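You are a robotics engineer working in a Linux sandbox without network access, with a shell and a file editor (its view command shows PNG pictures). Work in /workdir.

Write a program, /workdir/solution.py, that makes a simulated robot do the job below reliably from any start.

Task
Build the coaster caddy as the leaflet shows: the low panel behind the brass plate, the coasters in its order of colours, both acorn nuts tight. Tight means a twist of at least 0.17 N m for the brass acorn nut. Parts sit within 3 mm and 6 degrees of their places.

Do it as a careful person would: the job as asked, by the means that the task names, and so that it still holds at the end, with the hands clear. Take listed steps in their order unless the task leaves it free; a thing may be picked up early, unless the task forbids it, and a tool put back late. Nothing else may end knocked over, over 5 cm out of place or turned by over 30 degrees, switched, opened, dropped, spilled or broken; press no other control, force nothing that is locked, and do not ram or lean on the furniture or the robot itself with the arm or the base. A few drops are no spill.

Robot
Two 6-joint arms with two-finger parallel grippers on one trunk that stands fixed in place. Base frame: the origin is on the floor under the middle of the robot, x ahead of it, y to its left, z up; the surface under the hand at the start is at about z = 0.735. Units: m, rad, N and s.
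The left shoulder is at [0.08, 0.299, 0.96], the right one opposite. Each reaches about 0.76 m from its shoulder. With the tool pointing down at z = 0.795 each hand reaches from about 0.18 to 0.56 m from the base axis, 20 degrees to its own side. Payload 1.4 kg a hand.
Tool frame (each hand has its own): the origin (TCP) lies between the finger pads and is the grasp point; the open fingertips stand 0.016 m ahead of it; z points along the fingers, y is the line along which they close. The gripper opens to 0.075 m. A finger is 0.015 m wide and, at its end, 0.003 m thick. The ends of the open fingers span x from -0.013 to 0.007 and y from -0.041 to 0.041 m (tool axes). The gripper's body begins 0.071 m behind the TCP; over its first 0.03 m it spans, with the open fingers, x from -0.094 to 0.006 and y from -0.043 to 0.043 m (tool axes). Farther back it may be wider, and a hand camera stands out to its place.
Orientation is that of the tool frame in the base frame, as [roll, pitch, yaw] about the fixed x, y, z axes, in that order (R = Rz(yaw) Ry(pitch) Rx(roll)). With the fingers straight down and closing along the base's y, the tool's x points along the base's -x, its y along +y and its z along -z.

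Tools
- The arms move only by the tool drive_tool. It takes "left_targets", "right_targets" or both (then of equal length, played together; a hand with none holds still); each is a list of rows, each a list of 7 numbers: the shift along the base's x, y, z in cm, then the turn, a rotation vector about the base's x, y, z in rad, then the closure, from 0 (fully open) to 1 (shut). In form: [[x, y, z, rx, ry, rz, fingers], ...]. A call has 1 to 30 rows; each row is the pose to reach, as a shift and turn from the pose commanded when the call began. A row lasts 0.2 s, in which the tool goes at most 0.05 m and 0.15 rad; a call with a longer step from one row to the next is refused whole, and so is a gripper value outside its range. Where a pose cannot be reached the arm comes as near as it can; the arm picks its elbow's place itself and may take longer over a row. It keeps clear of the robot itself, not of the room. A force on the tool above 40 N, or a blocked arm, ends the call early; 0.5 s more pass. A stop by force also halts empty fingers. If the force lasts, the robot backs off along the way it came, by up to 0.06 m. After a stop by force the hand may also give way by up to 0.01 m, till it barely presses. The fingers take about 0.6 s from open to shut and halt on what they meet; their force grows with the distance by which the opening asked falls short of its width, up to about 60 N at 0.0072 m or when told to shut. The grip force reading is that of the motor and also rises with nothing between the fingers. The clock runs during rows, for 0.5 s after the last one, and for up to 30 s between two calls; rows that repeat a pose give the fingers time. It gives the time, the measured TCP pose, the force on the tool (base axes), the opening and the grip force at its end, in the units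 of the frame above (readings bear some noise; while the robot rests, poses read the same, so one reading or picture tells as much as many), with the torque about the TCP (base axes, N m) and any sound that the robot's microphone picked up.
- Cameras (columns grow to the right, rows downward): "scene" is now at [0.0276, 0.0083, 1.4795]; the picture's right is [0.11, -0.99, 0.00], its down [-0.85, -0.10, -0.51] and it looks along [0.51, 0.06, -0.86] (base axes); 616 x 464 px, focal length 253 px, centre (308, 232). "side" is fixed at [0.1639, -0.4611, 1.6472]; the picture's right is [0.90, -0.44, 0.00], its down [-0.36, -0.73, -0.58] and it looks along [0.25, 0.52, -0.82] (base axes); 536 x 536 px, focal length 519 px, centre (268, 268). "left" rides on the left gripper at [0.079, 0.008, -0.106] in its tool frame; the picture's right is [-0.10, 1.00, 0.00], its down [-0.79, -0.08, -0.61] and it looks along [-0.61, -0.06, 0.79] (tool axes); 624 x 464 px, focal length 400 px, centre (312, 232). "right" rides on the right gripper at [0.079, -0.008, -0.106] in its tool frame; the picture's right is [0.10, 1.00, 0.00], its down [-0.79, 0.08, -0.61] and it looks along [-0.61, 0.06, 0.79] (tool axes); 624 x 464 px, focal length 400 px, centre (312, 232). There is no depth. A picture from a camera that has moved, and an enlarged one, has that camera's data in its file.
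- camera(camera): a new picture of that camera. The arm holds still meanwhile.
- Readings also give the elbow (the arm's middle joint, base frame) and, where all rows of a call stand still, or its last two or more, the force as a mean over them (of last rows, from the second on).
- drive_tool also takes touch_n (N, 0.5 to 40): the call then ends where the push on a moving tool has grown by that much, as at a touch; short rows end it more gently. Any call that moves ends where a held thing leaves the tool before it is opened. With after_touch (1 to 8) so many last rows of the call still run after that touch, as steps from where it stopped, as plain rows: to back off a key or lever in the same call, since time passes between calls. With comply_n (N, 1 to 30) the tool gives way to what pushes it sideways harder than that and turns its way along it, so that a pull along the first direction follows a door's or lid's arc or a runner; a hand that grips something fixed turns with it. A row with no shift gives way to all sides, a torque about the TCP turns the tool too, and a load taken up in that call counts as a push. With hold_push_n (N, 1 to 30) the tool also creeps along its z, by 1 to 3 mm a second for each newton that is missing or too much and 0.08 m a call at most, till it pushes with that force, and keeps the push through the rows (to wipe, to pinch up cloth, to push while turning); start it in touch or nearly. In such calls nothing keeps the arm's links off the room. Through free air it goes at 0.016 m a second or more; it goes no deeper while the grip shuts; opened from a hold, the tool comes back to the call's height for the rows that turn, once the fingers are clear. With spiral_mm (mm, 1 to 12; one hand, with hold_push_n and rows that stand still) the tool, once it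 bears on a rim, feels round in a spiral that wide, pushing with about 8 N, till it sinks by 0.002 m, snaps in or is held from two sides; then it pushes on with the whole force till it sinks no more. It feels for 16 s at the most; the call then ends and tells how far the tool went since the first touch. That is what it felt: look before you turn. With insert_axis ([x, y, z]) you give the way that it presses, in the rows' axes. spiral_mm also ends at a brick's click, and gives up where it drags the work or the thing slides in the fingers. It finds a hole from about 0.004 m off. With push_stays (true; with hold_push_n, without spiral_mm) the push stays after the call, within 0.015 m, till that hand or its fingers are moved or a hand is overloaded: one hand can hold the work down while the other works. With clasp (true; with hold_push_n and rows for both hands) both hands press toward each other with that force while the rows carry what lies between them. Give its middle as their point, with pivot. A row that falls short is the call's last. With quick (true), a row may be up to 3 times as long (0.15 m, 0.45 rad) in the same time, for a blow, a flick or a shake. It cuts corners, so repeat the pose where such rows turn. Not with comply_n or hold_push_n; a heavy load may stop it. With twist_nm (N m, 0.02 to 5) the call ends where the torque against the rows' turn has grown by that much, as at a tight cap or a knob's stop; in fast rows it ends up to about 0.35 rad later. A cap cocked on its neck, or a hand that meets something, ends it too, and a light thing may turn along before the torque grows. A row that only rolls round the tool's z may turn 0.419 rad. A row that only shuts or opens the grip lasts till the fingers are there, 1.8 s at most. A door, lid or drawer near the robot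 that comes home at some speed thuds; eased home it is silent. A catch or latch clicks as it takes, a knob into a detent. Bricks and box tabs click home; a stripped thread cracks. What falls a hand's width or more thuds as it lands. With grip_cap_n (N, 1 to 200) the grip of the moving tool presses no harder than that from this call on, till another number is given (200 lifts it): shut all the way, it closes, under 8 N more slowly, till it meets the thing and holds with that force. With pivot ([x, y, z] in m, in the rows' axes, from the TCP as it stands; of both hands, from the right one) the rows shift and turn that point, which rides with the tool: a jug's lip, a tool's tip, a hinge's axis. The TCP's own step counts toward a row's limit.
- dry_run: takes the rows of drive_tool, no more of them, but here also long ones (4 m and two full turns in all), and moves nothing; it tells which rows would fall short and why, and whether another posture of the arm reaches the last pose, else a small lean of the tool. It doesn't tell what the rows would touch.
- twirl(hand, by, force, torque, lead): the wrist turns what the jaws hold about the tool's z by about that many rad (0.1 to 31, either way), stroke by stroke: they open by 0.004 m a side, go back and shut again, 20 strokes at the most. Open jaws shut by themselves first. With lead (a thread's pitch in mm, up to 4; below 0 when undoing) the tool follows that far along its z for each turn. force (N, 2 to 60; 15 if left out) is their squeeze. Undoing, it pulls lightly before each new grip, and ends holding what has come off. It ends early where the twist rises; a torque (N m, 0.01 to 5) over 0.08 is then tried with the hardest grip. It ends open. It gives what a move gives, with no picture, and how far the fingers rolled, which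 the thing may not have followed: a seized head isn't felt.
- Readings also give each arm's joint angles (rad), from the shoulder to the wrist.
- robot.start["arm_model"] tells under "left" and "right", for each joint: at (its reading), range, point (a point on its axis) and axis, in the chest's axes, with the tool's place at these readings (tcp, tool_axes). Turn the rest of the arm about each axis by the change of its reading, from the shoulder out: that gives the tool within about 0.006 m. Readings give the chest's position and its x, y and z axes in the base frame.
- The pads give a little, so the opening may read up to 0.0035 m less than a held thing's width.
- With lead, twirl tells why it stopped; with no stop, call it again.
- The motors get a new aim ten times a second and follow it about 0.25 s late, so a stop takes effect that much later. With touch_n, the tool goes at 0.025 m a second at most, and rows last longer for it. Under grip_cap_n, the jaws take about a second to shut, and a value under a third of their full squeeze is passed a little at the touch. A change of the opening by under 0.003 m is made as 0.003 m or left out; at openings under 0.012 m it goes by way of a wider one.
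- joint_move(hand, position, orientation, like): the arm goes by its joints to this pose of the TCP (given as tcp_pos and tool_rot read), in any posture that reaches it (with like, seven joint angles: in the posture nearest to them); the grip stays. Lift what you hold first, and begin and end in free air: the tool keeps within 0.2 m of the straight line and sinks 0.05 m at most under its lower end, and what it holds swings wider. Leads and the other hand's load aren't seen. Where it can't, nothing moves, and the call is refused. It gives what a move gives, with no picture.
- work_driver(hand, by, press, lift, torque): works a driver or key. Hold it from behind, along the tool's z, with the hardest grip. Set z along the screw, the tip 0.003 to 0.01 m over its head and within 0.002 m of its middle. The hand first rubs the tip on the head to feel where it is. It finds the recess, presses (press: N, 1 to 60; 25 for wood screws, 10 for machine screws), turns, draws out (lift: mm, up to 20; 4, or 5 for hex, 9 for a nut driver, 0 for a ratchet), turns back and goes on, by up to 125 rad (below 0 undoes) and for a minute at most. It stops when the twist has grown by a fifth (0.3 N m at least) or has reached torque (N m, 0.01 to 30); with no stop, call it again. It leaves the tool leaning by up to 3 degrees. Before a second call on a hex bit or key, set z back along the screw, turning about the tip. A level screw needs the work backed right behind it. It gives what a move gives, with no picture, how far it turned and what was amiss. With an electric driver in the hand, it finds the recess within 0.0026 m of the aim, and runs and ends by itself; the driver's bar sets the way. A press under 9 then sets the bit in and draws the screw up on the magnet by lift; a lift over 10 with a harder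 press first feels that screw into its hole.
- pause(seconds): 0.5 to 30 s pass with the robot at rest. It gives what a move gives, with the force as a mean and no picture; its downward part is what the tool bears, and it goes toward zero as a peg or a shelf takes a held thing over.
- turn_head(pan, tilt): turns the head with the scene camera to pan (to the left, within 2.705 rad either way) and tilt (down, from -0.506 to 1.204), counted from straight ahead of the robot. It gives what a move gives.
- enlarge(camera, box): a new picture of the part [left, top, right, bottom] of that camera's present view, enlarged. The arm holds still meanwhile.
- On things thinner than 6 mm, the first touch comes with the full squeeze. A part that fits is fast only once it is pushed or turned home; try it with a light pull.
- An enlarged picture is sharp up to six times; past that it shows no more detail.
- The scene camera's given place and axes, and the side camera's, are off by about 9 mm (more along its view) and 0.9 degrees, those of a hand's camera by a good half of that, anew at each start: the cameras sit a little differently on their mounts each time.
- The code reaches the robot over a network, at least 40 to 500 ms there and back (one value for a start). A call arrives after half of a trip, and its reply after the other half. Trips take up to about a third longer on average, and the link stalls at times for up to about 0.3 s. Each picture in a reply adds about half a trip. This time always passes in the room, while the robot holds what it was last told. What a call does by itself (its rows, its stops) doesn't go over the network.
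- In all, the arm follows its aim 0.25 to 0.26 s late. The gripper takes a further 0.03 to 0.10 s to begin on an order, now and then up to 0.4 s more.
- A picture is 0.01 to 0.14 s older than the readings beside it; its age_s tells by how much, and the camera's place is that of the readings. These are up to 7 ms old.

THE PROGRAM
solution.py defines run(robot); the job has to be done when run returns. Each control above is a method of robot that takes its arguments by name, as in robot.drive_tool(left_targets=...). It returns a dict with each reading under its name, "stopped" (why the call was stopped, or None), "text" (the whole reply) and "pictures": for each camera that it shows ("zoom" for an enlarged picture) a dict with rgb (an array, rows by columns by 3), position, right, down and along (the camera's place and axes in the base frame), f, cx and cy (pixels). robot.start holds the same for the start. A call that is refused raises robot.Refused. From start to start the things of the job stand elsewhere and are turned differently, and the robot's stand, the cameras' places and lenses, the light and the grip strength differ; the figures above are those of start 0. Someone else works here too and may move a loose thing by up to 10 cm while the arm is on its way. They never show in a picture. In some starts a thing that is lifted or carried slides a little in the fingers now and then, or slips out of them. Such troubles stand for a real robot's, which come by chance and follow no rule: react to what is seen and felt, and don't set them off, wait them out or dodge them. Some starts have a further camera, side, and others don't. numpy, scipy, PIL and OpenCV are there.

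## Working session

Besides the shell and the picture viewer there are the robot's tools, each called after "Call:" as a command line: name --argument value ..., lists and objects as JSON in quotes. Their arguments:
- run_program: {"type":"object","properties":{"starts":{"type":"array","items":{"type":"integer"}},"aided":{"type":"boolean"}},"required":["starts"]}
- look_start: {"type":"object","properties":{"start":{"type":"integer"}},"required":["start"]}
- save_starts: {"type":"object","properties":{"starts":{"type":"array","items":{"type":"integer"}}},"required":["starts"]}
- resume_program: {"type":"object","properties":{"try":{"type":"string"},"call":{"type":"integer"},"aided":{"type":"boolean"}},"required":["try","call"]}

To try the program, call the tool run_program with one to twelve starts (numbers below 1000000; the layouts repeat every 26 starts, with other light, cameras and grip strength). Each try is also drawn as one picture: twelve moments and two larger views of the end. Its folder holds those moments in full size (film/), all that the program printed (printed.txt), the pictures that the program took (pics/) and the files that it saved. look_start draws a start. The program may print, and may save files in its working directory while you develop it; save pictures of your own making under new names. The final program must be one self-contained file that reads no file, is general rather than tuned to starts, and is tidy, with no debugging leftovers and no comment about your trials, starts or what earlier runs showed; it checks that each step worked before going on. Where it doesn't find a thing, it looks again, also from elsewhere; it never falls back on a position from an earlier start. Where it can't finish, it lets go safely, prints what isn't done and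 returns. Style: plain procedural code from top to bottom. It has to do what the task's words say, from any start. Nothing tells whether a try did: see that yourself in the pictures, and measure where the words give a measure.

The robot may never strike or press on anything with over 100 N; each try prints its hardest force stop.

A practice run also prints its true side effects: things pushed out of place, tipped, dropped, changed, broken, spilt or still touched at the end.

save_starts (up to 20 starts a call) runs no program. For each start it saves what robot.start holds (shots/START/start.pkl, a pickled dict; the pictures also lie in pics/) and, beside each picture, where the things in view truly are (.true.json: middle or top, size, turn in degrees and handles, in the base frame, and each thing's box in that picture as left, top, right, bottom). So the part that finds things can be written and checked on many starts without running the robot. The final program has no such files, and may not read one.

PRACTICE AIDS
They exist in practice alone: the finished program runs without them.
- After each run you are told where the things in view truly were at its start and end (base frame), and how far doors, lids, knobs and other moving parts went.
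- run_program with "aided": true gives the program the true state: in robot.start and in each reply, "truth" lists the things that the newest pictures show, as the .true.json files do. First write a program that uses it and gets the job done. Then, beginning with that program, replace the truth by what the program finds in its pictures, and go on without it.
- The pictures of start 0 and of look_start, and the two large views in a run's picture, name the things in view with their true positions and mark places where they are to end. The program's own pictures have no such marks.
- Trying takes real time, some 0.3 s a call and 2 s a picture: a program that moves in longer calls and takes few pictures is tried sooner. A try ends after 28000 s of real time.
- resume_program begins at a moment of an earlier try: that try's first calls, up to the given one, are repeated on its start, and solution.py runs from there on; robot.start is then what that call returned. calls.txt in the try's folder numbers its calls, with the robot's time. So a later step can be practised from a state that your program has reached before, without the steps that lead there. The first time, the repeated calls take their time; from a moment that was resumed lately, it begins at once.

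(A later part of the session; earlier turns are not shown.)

```bash
cd /workdir/runs; for s in 0 2 4 17 24 5; do awk '/PLAN .* end/{f=1} /PLAN tall/{f=0} f' 015_start$s/trace.txt | grep -B3 -A2 "ENTER True" | grep -E "rel|F\[" | sed -E 's/.*rel (\[[^]]*\]).*/\1/; s/.*(F\[[^]]*\]).*/\1/' | tr -s ' ' | paste - - - - - | sed "s/^/$s /"; done; cd /workdir/runs;  for s in 0 2 4 17 24 5; do echo $s $(awk '/PLAN tall/{f=1} /PLAN right nut/{f=0} f' 015_start$s/trace.txt | awk '/PLAN/{n=$3" "$4;c=0;t=0} /   -> .* rel/{c++} /INSERT/{printf "%s:%d ", n, c}'); done
```

```text
0 [ -0.32 -0.92 150.06 -0.18 0.21 -0.09]	F[0.7, 1.3, -0.5]	[ -0.93 -0.11 140.44 -0.11 0.33 0.05]	F[-0.3, -0.4, -1.3]	[ -1.15 0.09 114.54 -0.03 0.34 0.07]
0 [ 0.35 0.77 149.55 0.24 -0.26 0.11]	F[1.6, -0.7, -1.2]	[ 0.19 0.19 142.23 0.19 0.05 -0.08]	F[-0.7, -0.3, 8.1]	[-15.93 0.89 125.01 0.33 3.56 0.1 ]
2 [ -0.57 0.26 149.07 -0.1 0.14 -0.1 ]	F[1.4, 0.5, -0.3]	[ 0.05 0.12 140.61 -0.03 -0.04 -0.1 ]	F[0.6, 0.5, 0.2]	[ 0.38 -0.14 115.52 0.07 -0.16 -0.09]
2 [ 0.45 -0.9 147.45 -0.06 -0.03 0.35]	F[-0.8, 0.0, -0.3]	[ -0.31 0.29 142.37 0.14 0.24 -0.14]	F[-0.7, 0.9, 1.7]	[-15.77 2.02 127.31 0.37 3.25 0.4 ]
4 [ -0.71 -0.96 149.56 -0.26 -0.14 -0.21]	F[0.8, 0.7, -0.3]	[ -0.53 -1.19 141.45 -0.07 0.01 -0.21]	F[-1.2, -0.2, 2.9]	[ 12.25 1.08 124.02 0.21 -2.58 -0.18]
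4 [ -0.89 0.47 151.35 0.16 0.33 0.21]	F[3.8, -2.2, -1.3]	[ 0.68 0.35 139.91 0.13 -0.02 0.02]	F[0.3, 1.5, 5.6]	[-14.75 2.42 129.46 0.78 3.17 0.99]
4 [ -0.64 0.13 143.21 -0.06 -0.17 0.09]	F[2.7, -2.5, 0.6]	[ -0.75 -0.18 135.8 -0.03 -0.05 0.12]	F[0.3, -0.3, 5.2]	[-14.05 1.74 124.99 0.45 2.93 0.44]
17 [ 0.87 0.22 149.93 0.02 -0.29 -0.32]	F[0.6, 1.0, -0.4]	[ -0.47 0.37 140.56 0.05 0.22 0.3 ]	F[1.2, -0.1, -0.2]	[ -0.17 0.53 116.68 -0.12 0.39 0.31]
17 [ -0.04 0.02 149.78 0.02 -0.11 -0.06]	F[1.1, -1.0, -1.7]	[ -0.18 0.31 142.01 0.17 0.11 0.05]	F[0.2, -0.3, 2.4]	[-14.95 0.88 127.95 0.07 3.09 0.26]
24 [ 0.33 -0.2 149.64 0.01 0.01 -0.07]	F[2.1, 0.1, -0.2]	[ -0.19 0.01 141.52 0.06 0.13 -0.15]	F[0.1, 0.6, -1.3]	[ 0.49 0.33 116.44 0.07 -0.14 -0.14]
24 [ -0.36 0.11 149.42 0.08 -0.02 0.14]	F[1.9, -1.5, -0.7]	[ -0.82 -0.35 141.05 0.06 0.09 0.19]	F[-0.2, 0.1, -0.7]	[ -0.89 0.06 115.89 0.18 0.31 -0.04]
5 [ 0.73 -0.04 149.1 0. -0.14 -0.19]	F[1.2, 0.5, -0.9]	[ 1.01 0.05 141.68 0.01 -0.12 -0.15]	F[1.0, -0.1, 4.3]	[ 15.03 2.1 126.81 0.24 -3.02 -0.42]
5 [ 1.4 0.44 150. -0. -0.4 0.04]	F[2.2, -1.4, -0.9]	[ 1.17 -0.19 141.37 -0.11 -0.29 -0.01]	F[-0.3, 0.6, 5.2]	[-16.68 1.36 130.3 0.39 3.81 1.01]
0 tall panel:6 low panel:6 first black:4 second black:6 first green:5 second green:5 first burgundy:4 second burgundy:4 handle l:4
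2 tall panel:6 low panel:6 first black:4 second black:5 first green:4 second green:5 first burgundy:4 second burgundy:5 handle r:4
4 tall panel:7 low panel:7 first black:5 second black:4 first green:31 first green:38 second green:4 first burgundy:6 second burgundy:5 handle r:5
17 tall panel:6 low panel:6 first black:32 first black:38 first black:4 second black:6 first green:5 second green:6 first burgundy:4 second burgundy:4 handle r:5
24 tall panel:7 low panel:6 first black:4 second black:4 first green:4 second green:4 first burgundy:4 first burgundy:4 second burgundy:4 handle r:4
5 tall panel:6 low panel:6 first black:5 second black:4 first green:4 second green:7 first burgundy:4 second burgundy:6 handle r:5
```

```bash
cd /workdir; wc -l src/*; cat src/p1_shapes.py src/p2_vision.py
```

```text
  274 src/p1_shapes.py
  255 src/p2_vision.py
  215 src/p3_arms.py
  274 src/p4_moves.py
  231 src/p5_looking.py
  132 src/p6_planning.py
  241 src/p7_handling.py
  126 src/p8_job.py
 1748 total
"""Builds the coaster caddy with both arms.

Lengths are millimetres and poses are 4 x 4 matrices. The working frame is that of the
project board: its origin lies on the middle of the mat, x away from the robot, z up.
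Every thing is a model of convex solids whose edges are fitted to the pictures.
"""
import itertools
from types import SimpleNamespace as Record

import cv2
import numpy as np
from scipy.linalg import block_diag
from scipy.spatial import ConvexHull
from scipy.spatial.transform import Rotation


# ---------------------------------------------------------------- poses

def unit(v):
    return v / np.maximum(np.linalg.norm(v, axis=-1, keepdims=True), 1e-12)


def pose(position=(0, 0, 0), axes=np.eye(3)):
    T = np.eye(4)
    T[:3, :3], T[:3, 3] = axes, position
    return T


def upright(x=0, y=0, z=0, yaw=0):
    """A pose that is turned about the vertical only (degrees)."""
    return pose((x, y, z), Rotation.from_euler("z", yaw, degrees=True).as_matrix())


def tool_pose(position, yaw, pitch):
    """Fingers down, then leaning ahead by pitch, then turned by yaw (degrees)."""
    return pose(position, Rotation.from_euler("ZY", [yaw, 180 - pitch], degrees=True).as_matrix())


def heading(T):
    """The yaw of an upright thing or of a leaning tool, in degrees."""
    return np.degrees(np.arctan2(-T[0, 1], T[1, 1]))


def inverse(T):
    return pose(-T[:3, :3].T @ T[:3, 3], T[:3, :3].T)


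def apply(T, points):
    return points @ np.swapaxes(T[..., :3, :3], -1, -2) + (T[:3, 3] if T.ndim == 2 else T[:, None, :3, 3])


def motion(step):
    """The pose, or the poses, given by a shift and a rotation vector."""
    step = np.asarray(step, float)
    T = np.zeros(step.shape[:-1] + (4, 4))
    T[..., :3, :3] = Rotation.from_rotvec(step[..., 3:]).as_matrix()
    T[..., :3, 3], T[..., 3, 3] = step[..., :3], 1
    return T


def between(A, B):
    """Shift and rotation vector from pose A to pose B, in the axes of A."""
    T = inverse(A) @ B
    return np.r_[T[:3, 3], Rotation.from_matrix(T[:3, :3]).as_rotvec()]


def apart(A, B, lever=60):
    """How far two poses are apart, a turn counting by what it does at the lever's end."""
    step = between(A, B)
    return max(np.linalg.norm(step[:3]), lever * np.linalg.norm(step[3:]))


def spread(shift, turn):
    """Covariance of a pose from its deviations in mm and degrees."""
    return np.diag(np.r_[np.ones(3) * shift, np.radians(np.ones(3) * turn)] ** 2 + 1e-12)


def place_of(thing):
    return thing.pose if thing.parent is None else place_of(thing.parent) @ thing.pose


def put(thing, T, parent):
    """Sets a thing at T, from now on riding with parent."""
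    thing.parent = parent
    thing.pose = T if parent is None else inverse(place_of(parent)) @ T


def rides_with(thing, other):
    return thing is not None and (thing is other or rides_with(thing.parent, other))


# ---------------------------------------------------------------- models

(MAT, WALNUT, BRASS, PINE, TAN, RED, BLACK, GREEN, WINE, HOLE, PAPER, TABLE, FINGER, ROBOT,
 UNKNOWN, LINE) = range(16)
TOP_COLOURS = np.array([
    [165, 185, 172], [72, 58, 49], [125, 95, 33], [195, 154, 104], [150, 105, 48], [111, 59, 53],
    [55, 53, 50], [65, 92, 67], [90, 51, 45], [15, 10, 8], [194, 199, 183], [165, 135, 93],
    [50, 50, 47], [50, 50, 47], [153, 138, 110], [0, 0, 0]], float)
SIDE_COLOURS = np.array([
    [92, 74, 48], [48, 37, 27], [105, 85, 30], [97, 80, 50], [100, 70, 29], [73, 36, 29],
    [30, 26, 18], [33, 40, 21], [46, 23, 14], [15, 10, 8], [194, 199, 183], [157, 130, 93],
    [36, 35, 29], [36, 35, 29], [153, 138, 110], [0, 0, 0]], float)

ROD_Y, ROD_TOP, FLOOR, RIB_TOP = 93.4, 157.0, 10.0, 23.5
END_HEIGHT, SHOULDER, GROOVE_X = 125.0, 66.0, 50.6
SLOT_PITCH, HANDLE_HEIGHT = 26.0, 12.0
NUT_SEAT, THREAD_LENGTH, THREAD_PITCH = FLOOR + END_HEIGHT + HANDLE_HEIGHT, 6.0, 1.0


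def solid(corners, material, rounding=0.5):
    """A convex solid with its face planes and, for each edge, its ends and both face normals."""
    corners = np.array(corners, float)
    hull = ConvexHull(corners)
    planes, face = np.unique(hull.equations.round(6) + 0.0, axis=0, return_inverse=True)
    face = face.ravel()
    edges = [(*corners[np.delete(hull.simplices[i], k)], planes[face[i], :3], planes[face[j], :3])
             for i, around in enumerate(hull.neighbors) for k, j in enumerate(around)
             if face[i] < face[j]]
    return Record(corners=corners, planes=planes, edges=edges, rounding=rounding,
                  materials=np.full(len(planes), material), low=corners.min(0), high=corners.max(0))


def box(xs, ys, zs, material, rounding=0.5):
    return solid(list(itertools.product(xs, ys, zs)), material, rounding)


def lifted(outline, axis, level):
    return np.insert(np.array(outline, float), axis, level, axis=1)


def prism(outline, axis, levels, material, rounding=0.5):
    return solid(np.concatenate([lifted(outline, axis, h) for h in levels]), material, rounding)


def circle(radius, count, centre=(0, 0)):
    angles = (np.arange(count) + 0.5) * 2 * np.pi / count
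    return centre + radius * np.c_[np.cos(angles), np.sin(angles)]


def painted(outline, axis, level, facing, inner, outer):
    """The border of a patch of colour on a face."""
    points, normal = lifted(outline, axis, level), np.eye(3)[axis] * facing
    if np.cross(points[1] - points[0], points[2] - points[1]) @ normal < 0:
        points = points[::-1]
    return [(a, b, normal, inner, outer) for a, b in zip(points, np.roll(points, -1, 0))]


def depth_in(solids, points):
    """How far each point lies outside the nearest solid; below zero inside."""
    return np.min([(points @ s.planes[:, :3].T + s.planes[:, 3]).max(1) for s in solids], axis=0)


def shape(solids, marks=(), plain=(), length=5.0):
    """A model: its solids, and its edges and marks cut into short pieces. Plain solids give none."""
    lines = [(a, b, n1, n2, s.rounding, -1, -1) for s in solids for a, b, n1, n2 in s.edges]
    lines += [(np.array(a), np.array(b), n, n, 0, inner, outer) for a, b, n, inner, outer in marks]
    rows = []
    for a, b, *rest in lines:
        count = max(1, round(np.linalg.norm(b - a) / length))
        rows += [np.hstack([a + (b - a) * (k + 0.5) / count, (b - a) / (2 * count), *rest])
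                 for k in range(count)]
    rows, every = np.reshape(rows, (-1, 15)), [*solids, *plain]
    middle, n1, n2 = rows[:, :3], rows[:, 6:9], rows[:, 9:12]
    cosine = (n1 * n2).sum(1, keepdims=True)
    over = [middle + 0.3 * (a + unit(a * cosine - b)) for a, b in ((n1, n2), (n2, n1))]
    rows = rows[(rows[:, 13] >= 0) | (np.minimum(*[depth_in(every, p) for p in over]) > 0)]
    corners = np.concatenate([s.corners for s in every])
    return Record(solids=every, low=corners.min(0), high=corners.max(0), middle=rows[:, :3],
                  half=rows[:, 3:6], n1=rows[:, 6:9], n2=rows[:, 9:12], rounding=rows[:, 12:13],
                  paint=rows[:, 13:15].astype(int))


def board_shape():
    """The cutting mat with its grid, back rail, label and the holders of the parts."""
    solids = [box((-175, 175), (-370, 370), (-9, 0), MAT, 0),
              box((168.7, 175), (-370, 370), (0, 23.8), PINE, 0)]
    for s in (-1, 1):
        solids += [box((5.4, 74.6), (y + s * 4.1, y + s * 9.4), (0, 15.5), PINE, 0)
                   for y in 150 + 37 * np.arange(6)]
        solids += [box((-4.8, 64.8), (y + s * 9, y + s * 14.6), (0, 13.5), PINE, 0) for y in (-170, -240)]
        solids += [box((x + s * 4.3, x + s * 9.5), (185.4, 304.6), (0, 11.3), PINE, 0) for x in (-45, -100)]
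        solids += [box((-114.8, -65.2), (s * 60 - 214.8, s * 60 - 205.2), (0, 10), PINE, 0)]
    xs, ys, up = -167.49 + 25.39 * np.arange(13), -353.85 + 25.41 * np.arange(29), np.eye(3)[2]
    grid = [((x, ys[0], 0), (x, ys[-1], 0), up, LINE, MAT) for x in xs]
    grid += [((xs[0], y, 0), (160, y, 0), up, LINE, MAT) for y in ys]
    return shape(solids, grid, [box((-165, -131), (-76, 76), (-1, 0.3), PAPER),
                                box((-200, 300), (-450, 450), (-40, -9), TABLE)], length=8)


def base_shape():
    sides = [-84.5, *[(k - 2.5) * SLOT_PITCH + s * 3.7 for k in range(6) for s in (-1, 1)], 84.5]
    solids = [box((-62, 62), (-112, 112), (0, FLOOR), WALNUT, 2)]
    solids += [box((-45.5, 45.5), sides[k:k + 2], (FLOOR, RIB_TOP), WALNUT, 0.1) for k in range(0, 14, 2)]
    solids += [prism(circle(2.92, 16, (0, y)), 2, (FLOOR, ROD_TOP), BRASS, 0.8) for y in (-ROD_Y, ROD_Y)]
    return shape(solids, plain=[box((-63.5, -62), (-30, 30), (1, FLOOR), BRASS)])


def end_shape():
    """Grooves on the +y face, star on the -y face."""
    top = [(-43.2, SHOULDER), (43.2, SHOULDER), (16.2, END_HEIGHT), (-16.2, END_HEIGHT)]
    solids = [prism(top, 1, (-8, 8), WALNUT, 2.7), box((-47.3, 47.3), (-8, 8), (0, SHOULDER), WALNUT, 1.4),
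              prism(circle(26.45, 24, (0, 48)), 1, (-8.6, -8), TAN, 0.1)]
    for s in (-1, 1):
        solids += [box((s * 47.3, s * 53.9), (-8, 3.4), (0, SHOULDER), WALNUT, 1.4),
                   box((s * 53.9, s * 60), (-8, 8), (0, SHOULDER), WALNUT, 1.4)]
    return shape(solids, painted(circle(3.68, 10), 2, END_HEIGHT, 1, HOLE, WALNUT))


def panel_shape(height):
    sheet = box((-3, 3), (-89.5, 89.5), (0, height), TAN, 1.2)
    sheet.materials[np.abs(sheet.planes[:, 0]) < 0.5] = WINE
    return shape([sheet])


def coaster_shape(colour):
    outline = [(32 * sx + 13 * np.cos(a), 45 + 32 * sz + 13 * np.sin(a))
               for k, (sx, sz) in enumerate([(1, 1), (-1, 1), (-1, -1), (1, -1)])
               for a in (k + np.linspace(0, 1, 5)) * np.pi / 2]
    rings = [line for s in (-1, 1) for radius, inner, outer in ((34.4, TAN, colour), (30.8, colour, TAN))
             for line in painted(circle(radius, 36, (0, 45)), 1, 3 * s, s, inner, outer)]
    return shape([prism(outline, 1, (-3, 3), colour, 0.9)], rings)


def handle_shape():
    solids = [box((-13, 13), ys, (0, HANDLE_HEIGHT), material, 0.5)
              for ys, material in (((-108, -58.7), WALNUT), ((-58.7, 58.7), RED), ((58.7, 108), WALNUT))]
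    return shape(solids, [line for y in (-ROD_Y, ROD_Y)
                          for line in painted(circle(4.17, 10, (0, y)), 2, HANDLE_HEIGHT, 1, HOLE, WALNUT)])


def nut_shape():
    profile = [(11.8, 0), (12.35, 0.6), (12.35, 10.6), (11.6, 11.9), (10.4, 14.9), (7.9, 17.4), (4.8, 19), (2, 19.7)]
    return shape([solid(np.concatenate([lifted(circle(r, 24), 2, z) for r, z in profile]), BRASS, 0)])


# Sections of a finger in the tool frame: z, x of its near and far edge, y of its outer and inner face.
FINGER_SECTIONS = np.array([
    [15.0, 5.42, -5.13, 2.91, 0.09], [7.2, 5.47, -13.38, 4.31, 0.19], [-5.8, 5.46, -23.88, 6.6, 0.39],
    [-12.8, 5.81, -30.49, 7.72, 0.94], [-19.8, 5.96, -36.56, 10.52, 1.29], [-27.8, 5.98, -44.1, 13.87, 1.86],
    [-37.8, 5.97, -55, 18.09, 1], [-47.8, 5.86, -75, 22.4, 1], [-71, 6, -88, 30, 1]])


def finger_shape(side):
    cuts = [[(near, side * outer, z), (near, side * inner, z), (far, side * inner, z)]
            for z, near, far, outer, inner in FINGER_SECTIONS]
    slabs = [solid(a + b, FINGER, 0) for a, b in zip(cuts, cuts[1:])]
    return shape(slabs[:6], plain=slabs[6:], length=2.5)


def gripper_shape():
    return shape([], plain=[box((-94, 6), (-43, 43), (-101, -71), ROBOT),
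                            prism(circle(32, 8, (-44, 0)), 2, (-200, -101), ROBOT),
                            box((-15, 60), (-8, 8), (-140, -120), ROBOT)])


def link_shape(length):
    return shape([], plain=[prism(circle(45, 8), 2, (-35, length + 35), ROBOT)])


def new_thing(name, model, T=np.eye(4), parent=None):
    return Record(name=name, shape=model, pose=T, parent=parent)


def kit():
    """The board and the parts that it has holders for."""
    end = end_shape()
    things = [new_thing("board", board_shape()), new_thing("base", base_shape()),
              new_thing("right end", end, upright(30, -240)), new_thing("left end", end, upright(30, -170)),
              new_thing("tall panel", panel_shape(64), upright(-45, 245)),
              new_thing("low panel", panel_shape(36), upright(-100, 245)),
              new_thing("handle", handle_shape(), upright(-90, -210, 10))]
    things += [new_thing(f"coaster {k}", coaster_shape(BLACK), upright(40, 150 + 37 * k)) for k in range(6)]
    return {thing.name: thing for thing in things}


# ---------------------------------------------------------------- vision

EDGE_WORTH = 0.4  # neighbouring pieces of an edge err alike, so each counts for less than one measurement


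def new_view(picture, eye):
    """A picture, taken from the place of the frame eye."""
    rgb = np.asarray(picture["rgb"], np.float32)
    return Record(image=cv2.GaussianBlur(rgb, (0, 0), 0.6), f=picture["f"], eye=eye,
                  centre=np.array([picture["cx"], picture["cy"]]) - 0.5, size=np.array(rgb.shape[1::-1]))


def to_pixels(view, points):
    """Pixels of points that are given in the camera's own frame."""
    return points[..., :2] / np.maximum(points[..., 2:], 1.0) * view.f + view.centre


def project(view, points):
    return to_pixels(view, apply(inverse(place_of(view.eye)), points))


def colour_of(material, light):
    return SIDE_COLOURS[material] + (TOP_COLOURS - SIDE_COLOURS)[material] * light[:, None]


def cast(view, pixels, things):
    """What each pixel should show: point, distance, material, colour and the thing's index."""
    camera = place_of(view.eye)
    rays = unit(np.c_[(pixels - view.centre) / view.f, np.ones(len(pixels))]) @ camera[:3, :3].T
    distance, material = np.full(len(rays), 5000.0), np.full(len(rays), UNKNOWN)
    light, owner = np.ones(len(rays)), np.full(len(rays), -1)
    for index, thing in enumerate(things):
        T = place_of(thing)
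        origin, ways = apply(inverse(T), camera[:3, 3]), rays @ T[:3, :3]
        for s in thing.shape.solids:
            middle = (s.low + s.high) / 2 - origin
            near = np.flatnonzero(middle @ middle - (ways @ middle) ** 2 < np.sum((s.high - s.low) ** 2) / 4)
            slope = s.planes[:, :3] @ ways[near].T + 1e-12
            meet = -(s.planes[:, :3] @ origin + s.planes[:, 3])[:, None] / slope
            entries = np.where(slope < 0, meet, -np.inf)
            entry, leave = entries.max(0), np.where(slope > 0, meet, np.inf).min(0)
            hit = (entry > 0) & (entry < leave) & (entry < distance[near])
            face, near = entries[:, hit].argmax(0), near[hit]
            distance[near], material[near], owner[near] = entry[hit], s.materials[face], index
            light[near] = np.clip(s.planes[face, :3] @ T[2, :3], 0, 1)
    return Record(point=camera[:3, 3] + rays * distance[:, None], distance=distance, material=material,
                  light=light, colour=colour_of(material, light), owner=owner)


def facing_edges(thing, origin):
    """The edge pieces of a thing that face a camera, shifted as far as their rounding makes them seem."""
    model, T = thing.shape, place_of(thing)
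    sight = unit(apply(inverse(T), origin) - model.middle)
    a, b = (model.n1 * sight).sum(1), (model.n2 * sight).sum(1)
    cosine, mark = (model.n1 * model.n2).sum(1), model.paint[:, 0] >= 0
    rim, ridge = (a > 0) != (b > 0), unit(model.n1 + model.n2)
    outward = unit(np.cross(model.half, sight))
    outward *= np.sign((outward * np.where(mark[:, None], np.cross(model.half, model.n1), ridge))
                       .sum(1, keepdims=True))
    core = model.middle - model.rounding * (model.n1 + model.n2) / (1.001 + cosine[:, None])
    points = core + model.rounding * np.where(rim[:, None], outward, ridge)
    keep = np.where(mark, a > 0.2, rim | (cosine < 0.8) & (a > 0))
    R = T[:3, :3].T
    return apply(T, points[keep]), model.half[keep] @ R, outward[keep] @ R, model.paint[keep]


def subset(record, chosen):
    return Record(**{key: value[chosen] for key, value in vars(record).items()})


def expected_edges(view, things, used):
    """The edge pieces of the used things that the view should show with some contrast."""
    camera = place_of(view.eye)
    found = [facing_edges(thing, camera[:3, 3]) for thing in used]
    e = Record(**{key: np.concatenate(parts)
                  for key, parts in zip(("point", "half", "outward", "paint"), zip(*found))})
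    numbers = {id(thing): index for index, thing in enumerate(things)}
    e.owner = np.repeat([numbers[id(thing)] for thing in used], [len(f[0]) for f in found])
    e.pixel = project(view, e.point)
    e.along = project(view, e.point + e.half) - e.pixel
    e.length = np.linalg.norm(e.along, axis=1)
    e = subset(e, (e.pixel > 6).all(1) & (e.pixel < view.size - 7).all(1) & (e.length > 0.7)
               & ((e.point - camera[:3, 3]) @ camera[:3, 2] > 30))
    e.across = unit(e.along[:, ::-1] * [1, -1])
    e.across *= np.sign(((project(view, e.point + e.outward) - e.pixel) * e.across).sum(1, keepdims=True))
    e.distance, e.line = np.linalg.norm(e.point - camera[:3, 3], axis=1), e.paint[:, 0] == LINE
    aside = np.where(e.line, 4.0, 2.0)[:, None] * e.across
    both = cast(view, np.r_[e.pixel - aside, e.pixel + aside], things)
    inner, outer = subset(both, slice(len(aside))), subset(both, slice(len(aside), None))
    mark, slack = e.paint[:, :1] >= 0, 4 + 8 * e.distance / view.f
    first = np.where(mark, colour_of(e.paint[:, 0], inner.light), inner.colour)
    second = np.where(mark, colour_of(e.paint[:, 1], outer.light), outer.colour)
    e.step, e.tones = unit(second - first), tones(second) - tones(first)
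    e.contrast = np.linalg.norm(second - first, axis=1) / (np.linalg.norm(first + second, axis=1) / 2 + 30)
    seen = (inner.owner == e.owner) & (np.abs(inner.distance - e.distance) < 3 * slack)
    seen &= (np.minimum(inner.distance, outer.distance) > e.distance - slack - 4) & (outer.material != ROBOT)
    seen &= ~mark[:, 0] | (outer.owner == e.owner)
    seen &= np.where(e.line, (inner.material == MAT) & (outer.material == MAT), e.contrast > 0.2)
    return subset(e, seen)


def find_edges(view, e, reach):
    """Offset in pixels from each expected piece to the edge in the picture, and how clear that is."""
    span = int(np.ceil(reach.max()))
    across, along = np.arange(-span - 3, span + 4), np.linspace(-0.85, 0.85, 5)
    grid = (e.pixel[:, None, None] + across[:, None, None] * e.across[:, None, None]
            + along[:, None] * e.along[:, None, None]).astype(np.float32)
    strip = cv2.remap(view.image, grid.reshape(len(grid), -1, 2), None, cv2.INTER_LINEAR,
                      borderMode=cv2.BORDER_REPLICATE).reshape(len(grid), -1, len(along), 3).mean(2)
    step = ((strip[:, 3:-1] - strip[:, 1:-3]) * e.step[:, None]).sum(2)
    level = np.linalg.norm(strip[:, 3:-1] + strip[:, 1:-3], axis=2) / 2 + 30
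    grey = strip.mean(2)
    dip, slant = (grey[:, 4:] + grey[:, :-4]) / 2 - grey[:, 2:-2], np.abs(grey[:, 4:] - grey[:, :-4])
    thin = (dip - slant / 2) / (grey[:, 2:-2] + 20) / 0.025 * (dip < grey[:, 2:-2] / 4)
    signal = np.where(e.line[:, None], dip, step)
    clear = np.where(e.line[:, None], thin, step / level / (0.45 * e.contrast[:, None].clip(0.3, 0.9)))
    before, here, after, offsets = signal[:, :-2], signal[:, 1:-1], signal[:, 2:], across[3:-3]
    peak = (here >= before) & (here > after) & (np.abs(offsets) <= reach[:, None] + 0.5)
    clear = peak * clear[:, 1:-1].clip(0, 1) * (0.6 + 0.4 * here / np.maximum(here.max(1, keepdims=True), 1e-6))
    best = np.arange(len(grid)), (clear * np.exp(-0.5 * (offsets / (0.6 * reach[:, None])) ** 2)).argmax(1)
    fine = 0.5 * (before - after)[best] / np.minimum((before - 2 * here + after)[best], -1e-6)
    return offsets[best[1]] + fine.clip(-0.5, 0.5), np.where(clear[best] > 0.3, clear[best], 0)


def edge_slopes(view, e, things, frames):
    """How many pixels each edge piece moves for small motions of the frames."""
    camera = place_of(view.eye)
    local = apply(inverse(camera), e.point)
    slope = (np.c_[e.across, -(e.across * local[:, :2]).sum(1) / local[:, 2]]
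             * view.f / local[:, 2:]) @ camera[:3, :3].T
    blocks = []
    for frame in frames:
        T = place_of(frame)
        sign = np.array([rides_with(t, frame) for t in things], float)[e.owner] - rides_with(view.eye, frame)
        blocks += [sign[:, None] * part @ T[:3, :3] for part in (slope, np.cross(e.point - T[:3, 3], slope))]
    return np.hstack(blocks)


def fit(views, things, used, free, rounds=6, first_reach=14):
    """Moves the free frames, given as (frame, covariance), until the models match the pictures.

    Returns each frame's new covariance and, for each used thing, how many of its edge pieces
    should show and the share of them that was found.
    """
    frames, starts = [f for f, _ in free], [f.pose for f, _ in free]
    prior = np.zeros((6 * len(free),) * 2)
    for k, (_, covariance) in enumerate(free):
        prior[6 * k:6 * k + 6, 6 * k:6 * k + 6] = covariance
    stiffness, covariance, limits = np.linalg.inv(prior), prior, np.geomspace(first_reach, 2, rounds - 1)
    for limit in [*limits, 2]:
        rows = [np.zeros((0, 5 + len(prior)))]
        for view in views:
            e = expected_edges(view, things, used)
            if len(e.point):
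                J = edge_slopes(view, e, things, frames)
                reach = np.clip(3 * np.sqrt(((J @ prior) * J).sum(1)), 2, limit)
                offset, clear = find_edges(view, e, reach)
                noise = np.maximum(np.hypot(0.35, 0.15 * view.f / e.distance), reach / 4)
                rows.append(np.c_[offset, clear * ~(e.line & (reach > 5)), noise, e.owner, e.line, J])
        rows = np.concatenate(rows)
        (offset, clear, noise, owner, line), J = rows[:, :5].T, rows[:, 5:]
        moved = np.concatenate([between(start, frame.pose) for start, frame in zip(starts, frames)])
        step = np.zeros(len(prior))
        for _ in range(6):
            weight = EDGE_WORTH * clear / (noise ** 2 + (offset - J @ step) ** 2)
            covariance = np.linalg.inv(J.T @ (J * weight[:, None]) + stiffness)
            step = covariance @ (J.T @ (weight * offset) - stiffness @ moved)
        for k, frame in enumerate(frames):
            frame.pose = frame.pose @ motion(step[6 * k:6 * k + 6])
    good = (clear > 0) & (np.abs(offset - J @ step) < 2 * noise)
    own = {t.name: (owner == k) & (line == 0) for k, t in enumerate(things)}
    return Record(covariance={f.name: covariance[6 * k:6 * k + 6, 6 * k:6 * k + 6] for k, f in enumerate(frames)},
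                  count={name: int(m.sum()) for name, m in own.items()},
                  share={name: good[m].sum() / max(m.sum(), 1) for name, m in own.items()},
                  overall=good[line == 0].sum() / max((line == 0).sum(), 20))


def tones(colours):
    """Brightness and two hues; a change of light or colour cast only adds a constant to them."""
    r, g, b = np.moveaxis(np.log(colours + 12.0), -1, 0)
    return np.stack([g, 2 * (r - g), 2 * (b - g)], -1).astype(np.float32)


def pixel_grid(low, high, count):
    gap = np.sqrt(np.prod(high - low) / count)
    return np.mgrid[low[0] + gap / 2:high[0]:gap, low[1] + gap / 2:high[1]:gap].reshape(2, -1).T


def tone_image(view, blur, hiding):
    """The picture's tones, and as a fourth layer where none of the hiding things is in the way."""
    columns, lines = view.size // 8
    pixels = (np.mgrid[:lines, :columns].reshape(2, -1).T[:, ::-1] + 0.5) * 8 - 0.5
    free = (cast(view, pixels, hiding).owner < 0).reshape(lines, columns).astype(np.float32)
    free = cv2.resize(cv2.erode(free, np.ones((3, 3))), tuple(view.size))
    return np.dstack([cv2.GaussianBlur(tones(view.image), (0, 0), blur), free])


def likeness(view, layers, points, expected):
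    """For each set of points in the camera's frame, how well the picture follows the expected tones."""
    seen = cv2.remap(layers, to_pixels(view, points).astype(np.float32), None, cv2.INTER_LINEAR)
    weight = seen[..., 3:] > 0.99
    total = weight.sum(1, keepdims=True) + 1e-3
    a, b = [(x - (x * weight).sum(1, keepdims=True) / total) * weight for x in (seen[..., :3], expected)]
    match = (a * b).sum((1, 2)) / np.sqrt((a * a).sum((1, 2)) * (b * b).sum((1, 2)) + 1e-3)
    return match * np.minimum(1, total[:, 0, 0] / (0.2 * len(expected)))


def rough_fit(view, things, hiding, frame, covariance, seed=0):
    """Random search for the pose of a frame that carries the camera, by the colours of the picture."""
    random, start = np.random.default_rng(seed), frame.pose
    mean, scatter, stiffness = np.zeros(6), 1.5 * covariance, np.linalg.inv(covariance)
    to_eye = inverse(place_of(view.eye)) @ place_of(frame)
    for blur, count in ((9, 1500), (8, 500), (6, 400), (5, 300), (4, 300), (3, 300), (2, 200), (2, 200)):
        hits = cast(view, pixel_grid(-0.08 * view.size, 1.08 * view.size, 2000), things)
        hits = subset(hits, hits.owner >= 0)
        points, expected = hits.point.astype(np.float32), tones(hits.colour)
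        steps = random.multivariate_normal(mean, scatter, count)
        outer = place_of(frame) @ inverse(frame.pose) @ start
        cameras = (to_eye @ np.linalg.inv(outer @ motion(steps))).astype(np.float32)
        scores = likeness(view, tone_image(view, blur, hiding), apply(cameras, points), expected)
        best = steps[np.argsort(0.002 * ((steps @ stiffness) * steps).sum(1) - scores)[:25]]
        scatter = 0.15 * scatter + (best - mean).T @ (best - mean) / len(best) * 0.5 + np.cov(best.T) * 0.5
        mean = best[:12].mean(0)
        frame.pose = start @ motion(mean)
    return scores.max()


def sweep(view, things, used, frame, steps, blur):
    """How well the edges of the used things would match the picture after each step of the frame."""
    e, T = expected_edges(view, things, used), place_of(frame)
    if len(e.point) < 8:
        return np.zeros(len(steps))
    e, scores = subset(e, slice(None, None, 1 + len(e.point) // 150)), []
    image = cv2.GaussianBlur(tones(view.image), (0, 0), blur)
    for some in np.array_split(steps, 1 + len(steps) // 5000):
        moves = T @ motion(some) @ inverse(T)
        moves = np.linalg.inv(moves) if rides_with(view.eye, frame) else moves
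        pixels = to_pixels(view, apply(inverse(place_of(view.eye)) @ moves, e.point))
        inner, outer = [cv2.remap(image, (pixels + s * 2 * blur * e.across).astype(np.float32), None,
                                  cv2.INTER_LINEAR, borderMode=cv2.BORDER_REPLICATE) for s in (-1, 1)]
        change = outer - inner
        size = np.maximum(np.linalg.norm(change, axis=2), 0.6 * np.linalg.norm(e.tones, axis=1))
        scores.append(((change * unit(e.tones)).sum(2) / size).sum(1) / (len(e.point) + 20))
    return np.concatenate(scores)


def span(limit, step):
    return step * np.arange(-(limit // step), limit // step + 1)


def grid_steps(x=(0,), y=(0,), z=(0,), roll=(0,), pitch=(0,), yaw=(0,)):
    """Every combination of the given shifts and turns (degrees)."""
    return np.array(list(itertools.product(x, y, z, roll, pitch, yaw))) * np.repeat([1, np.pi / 180], 3)
```

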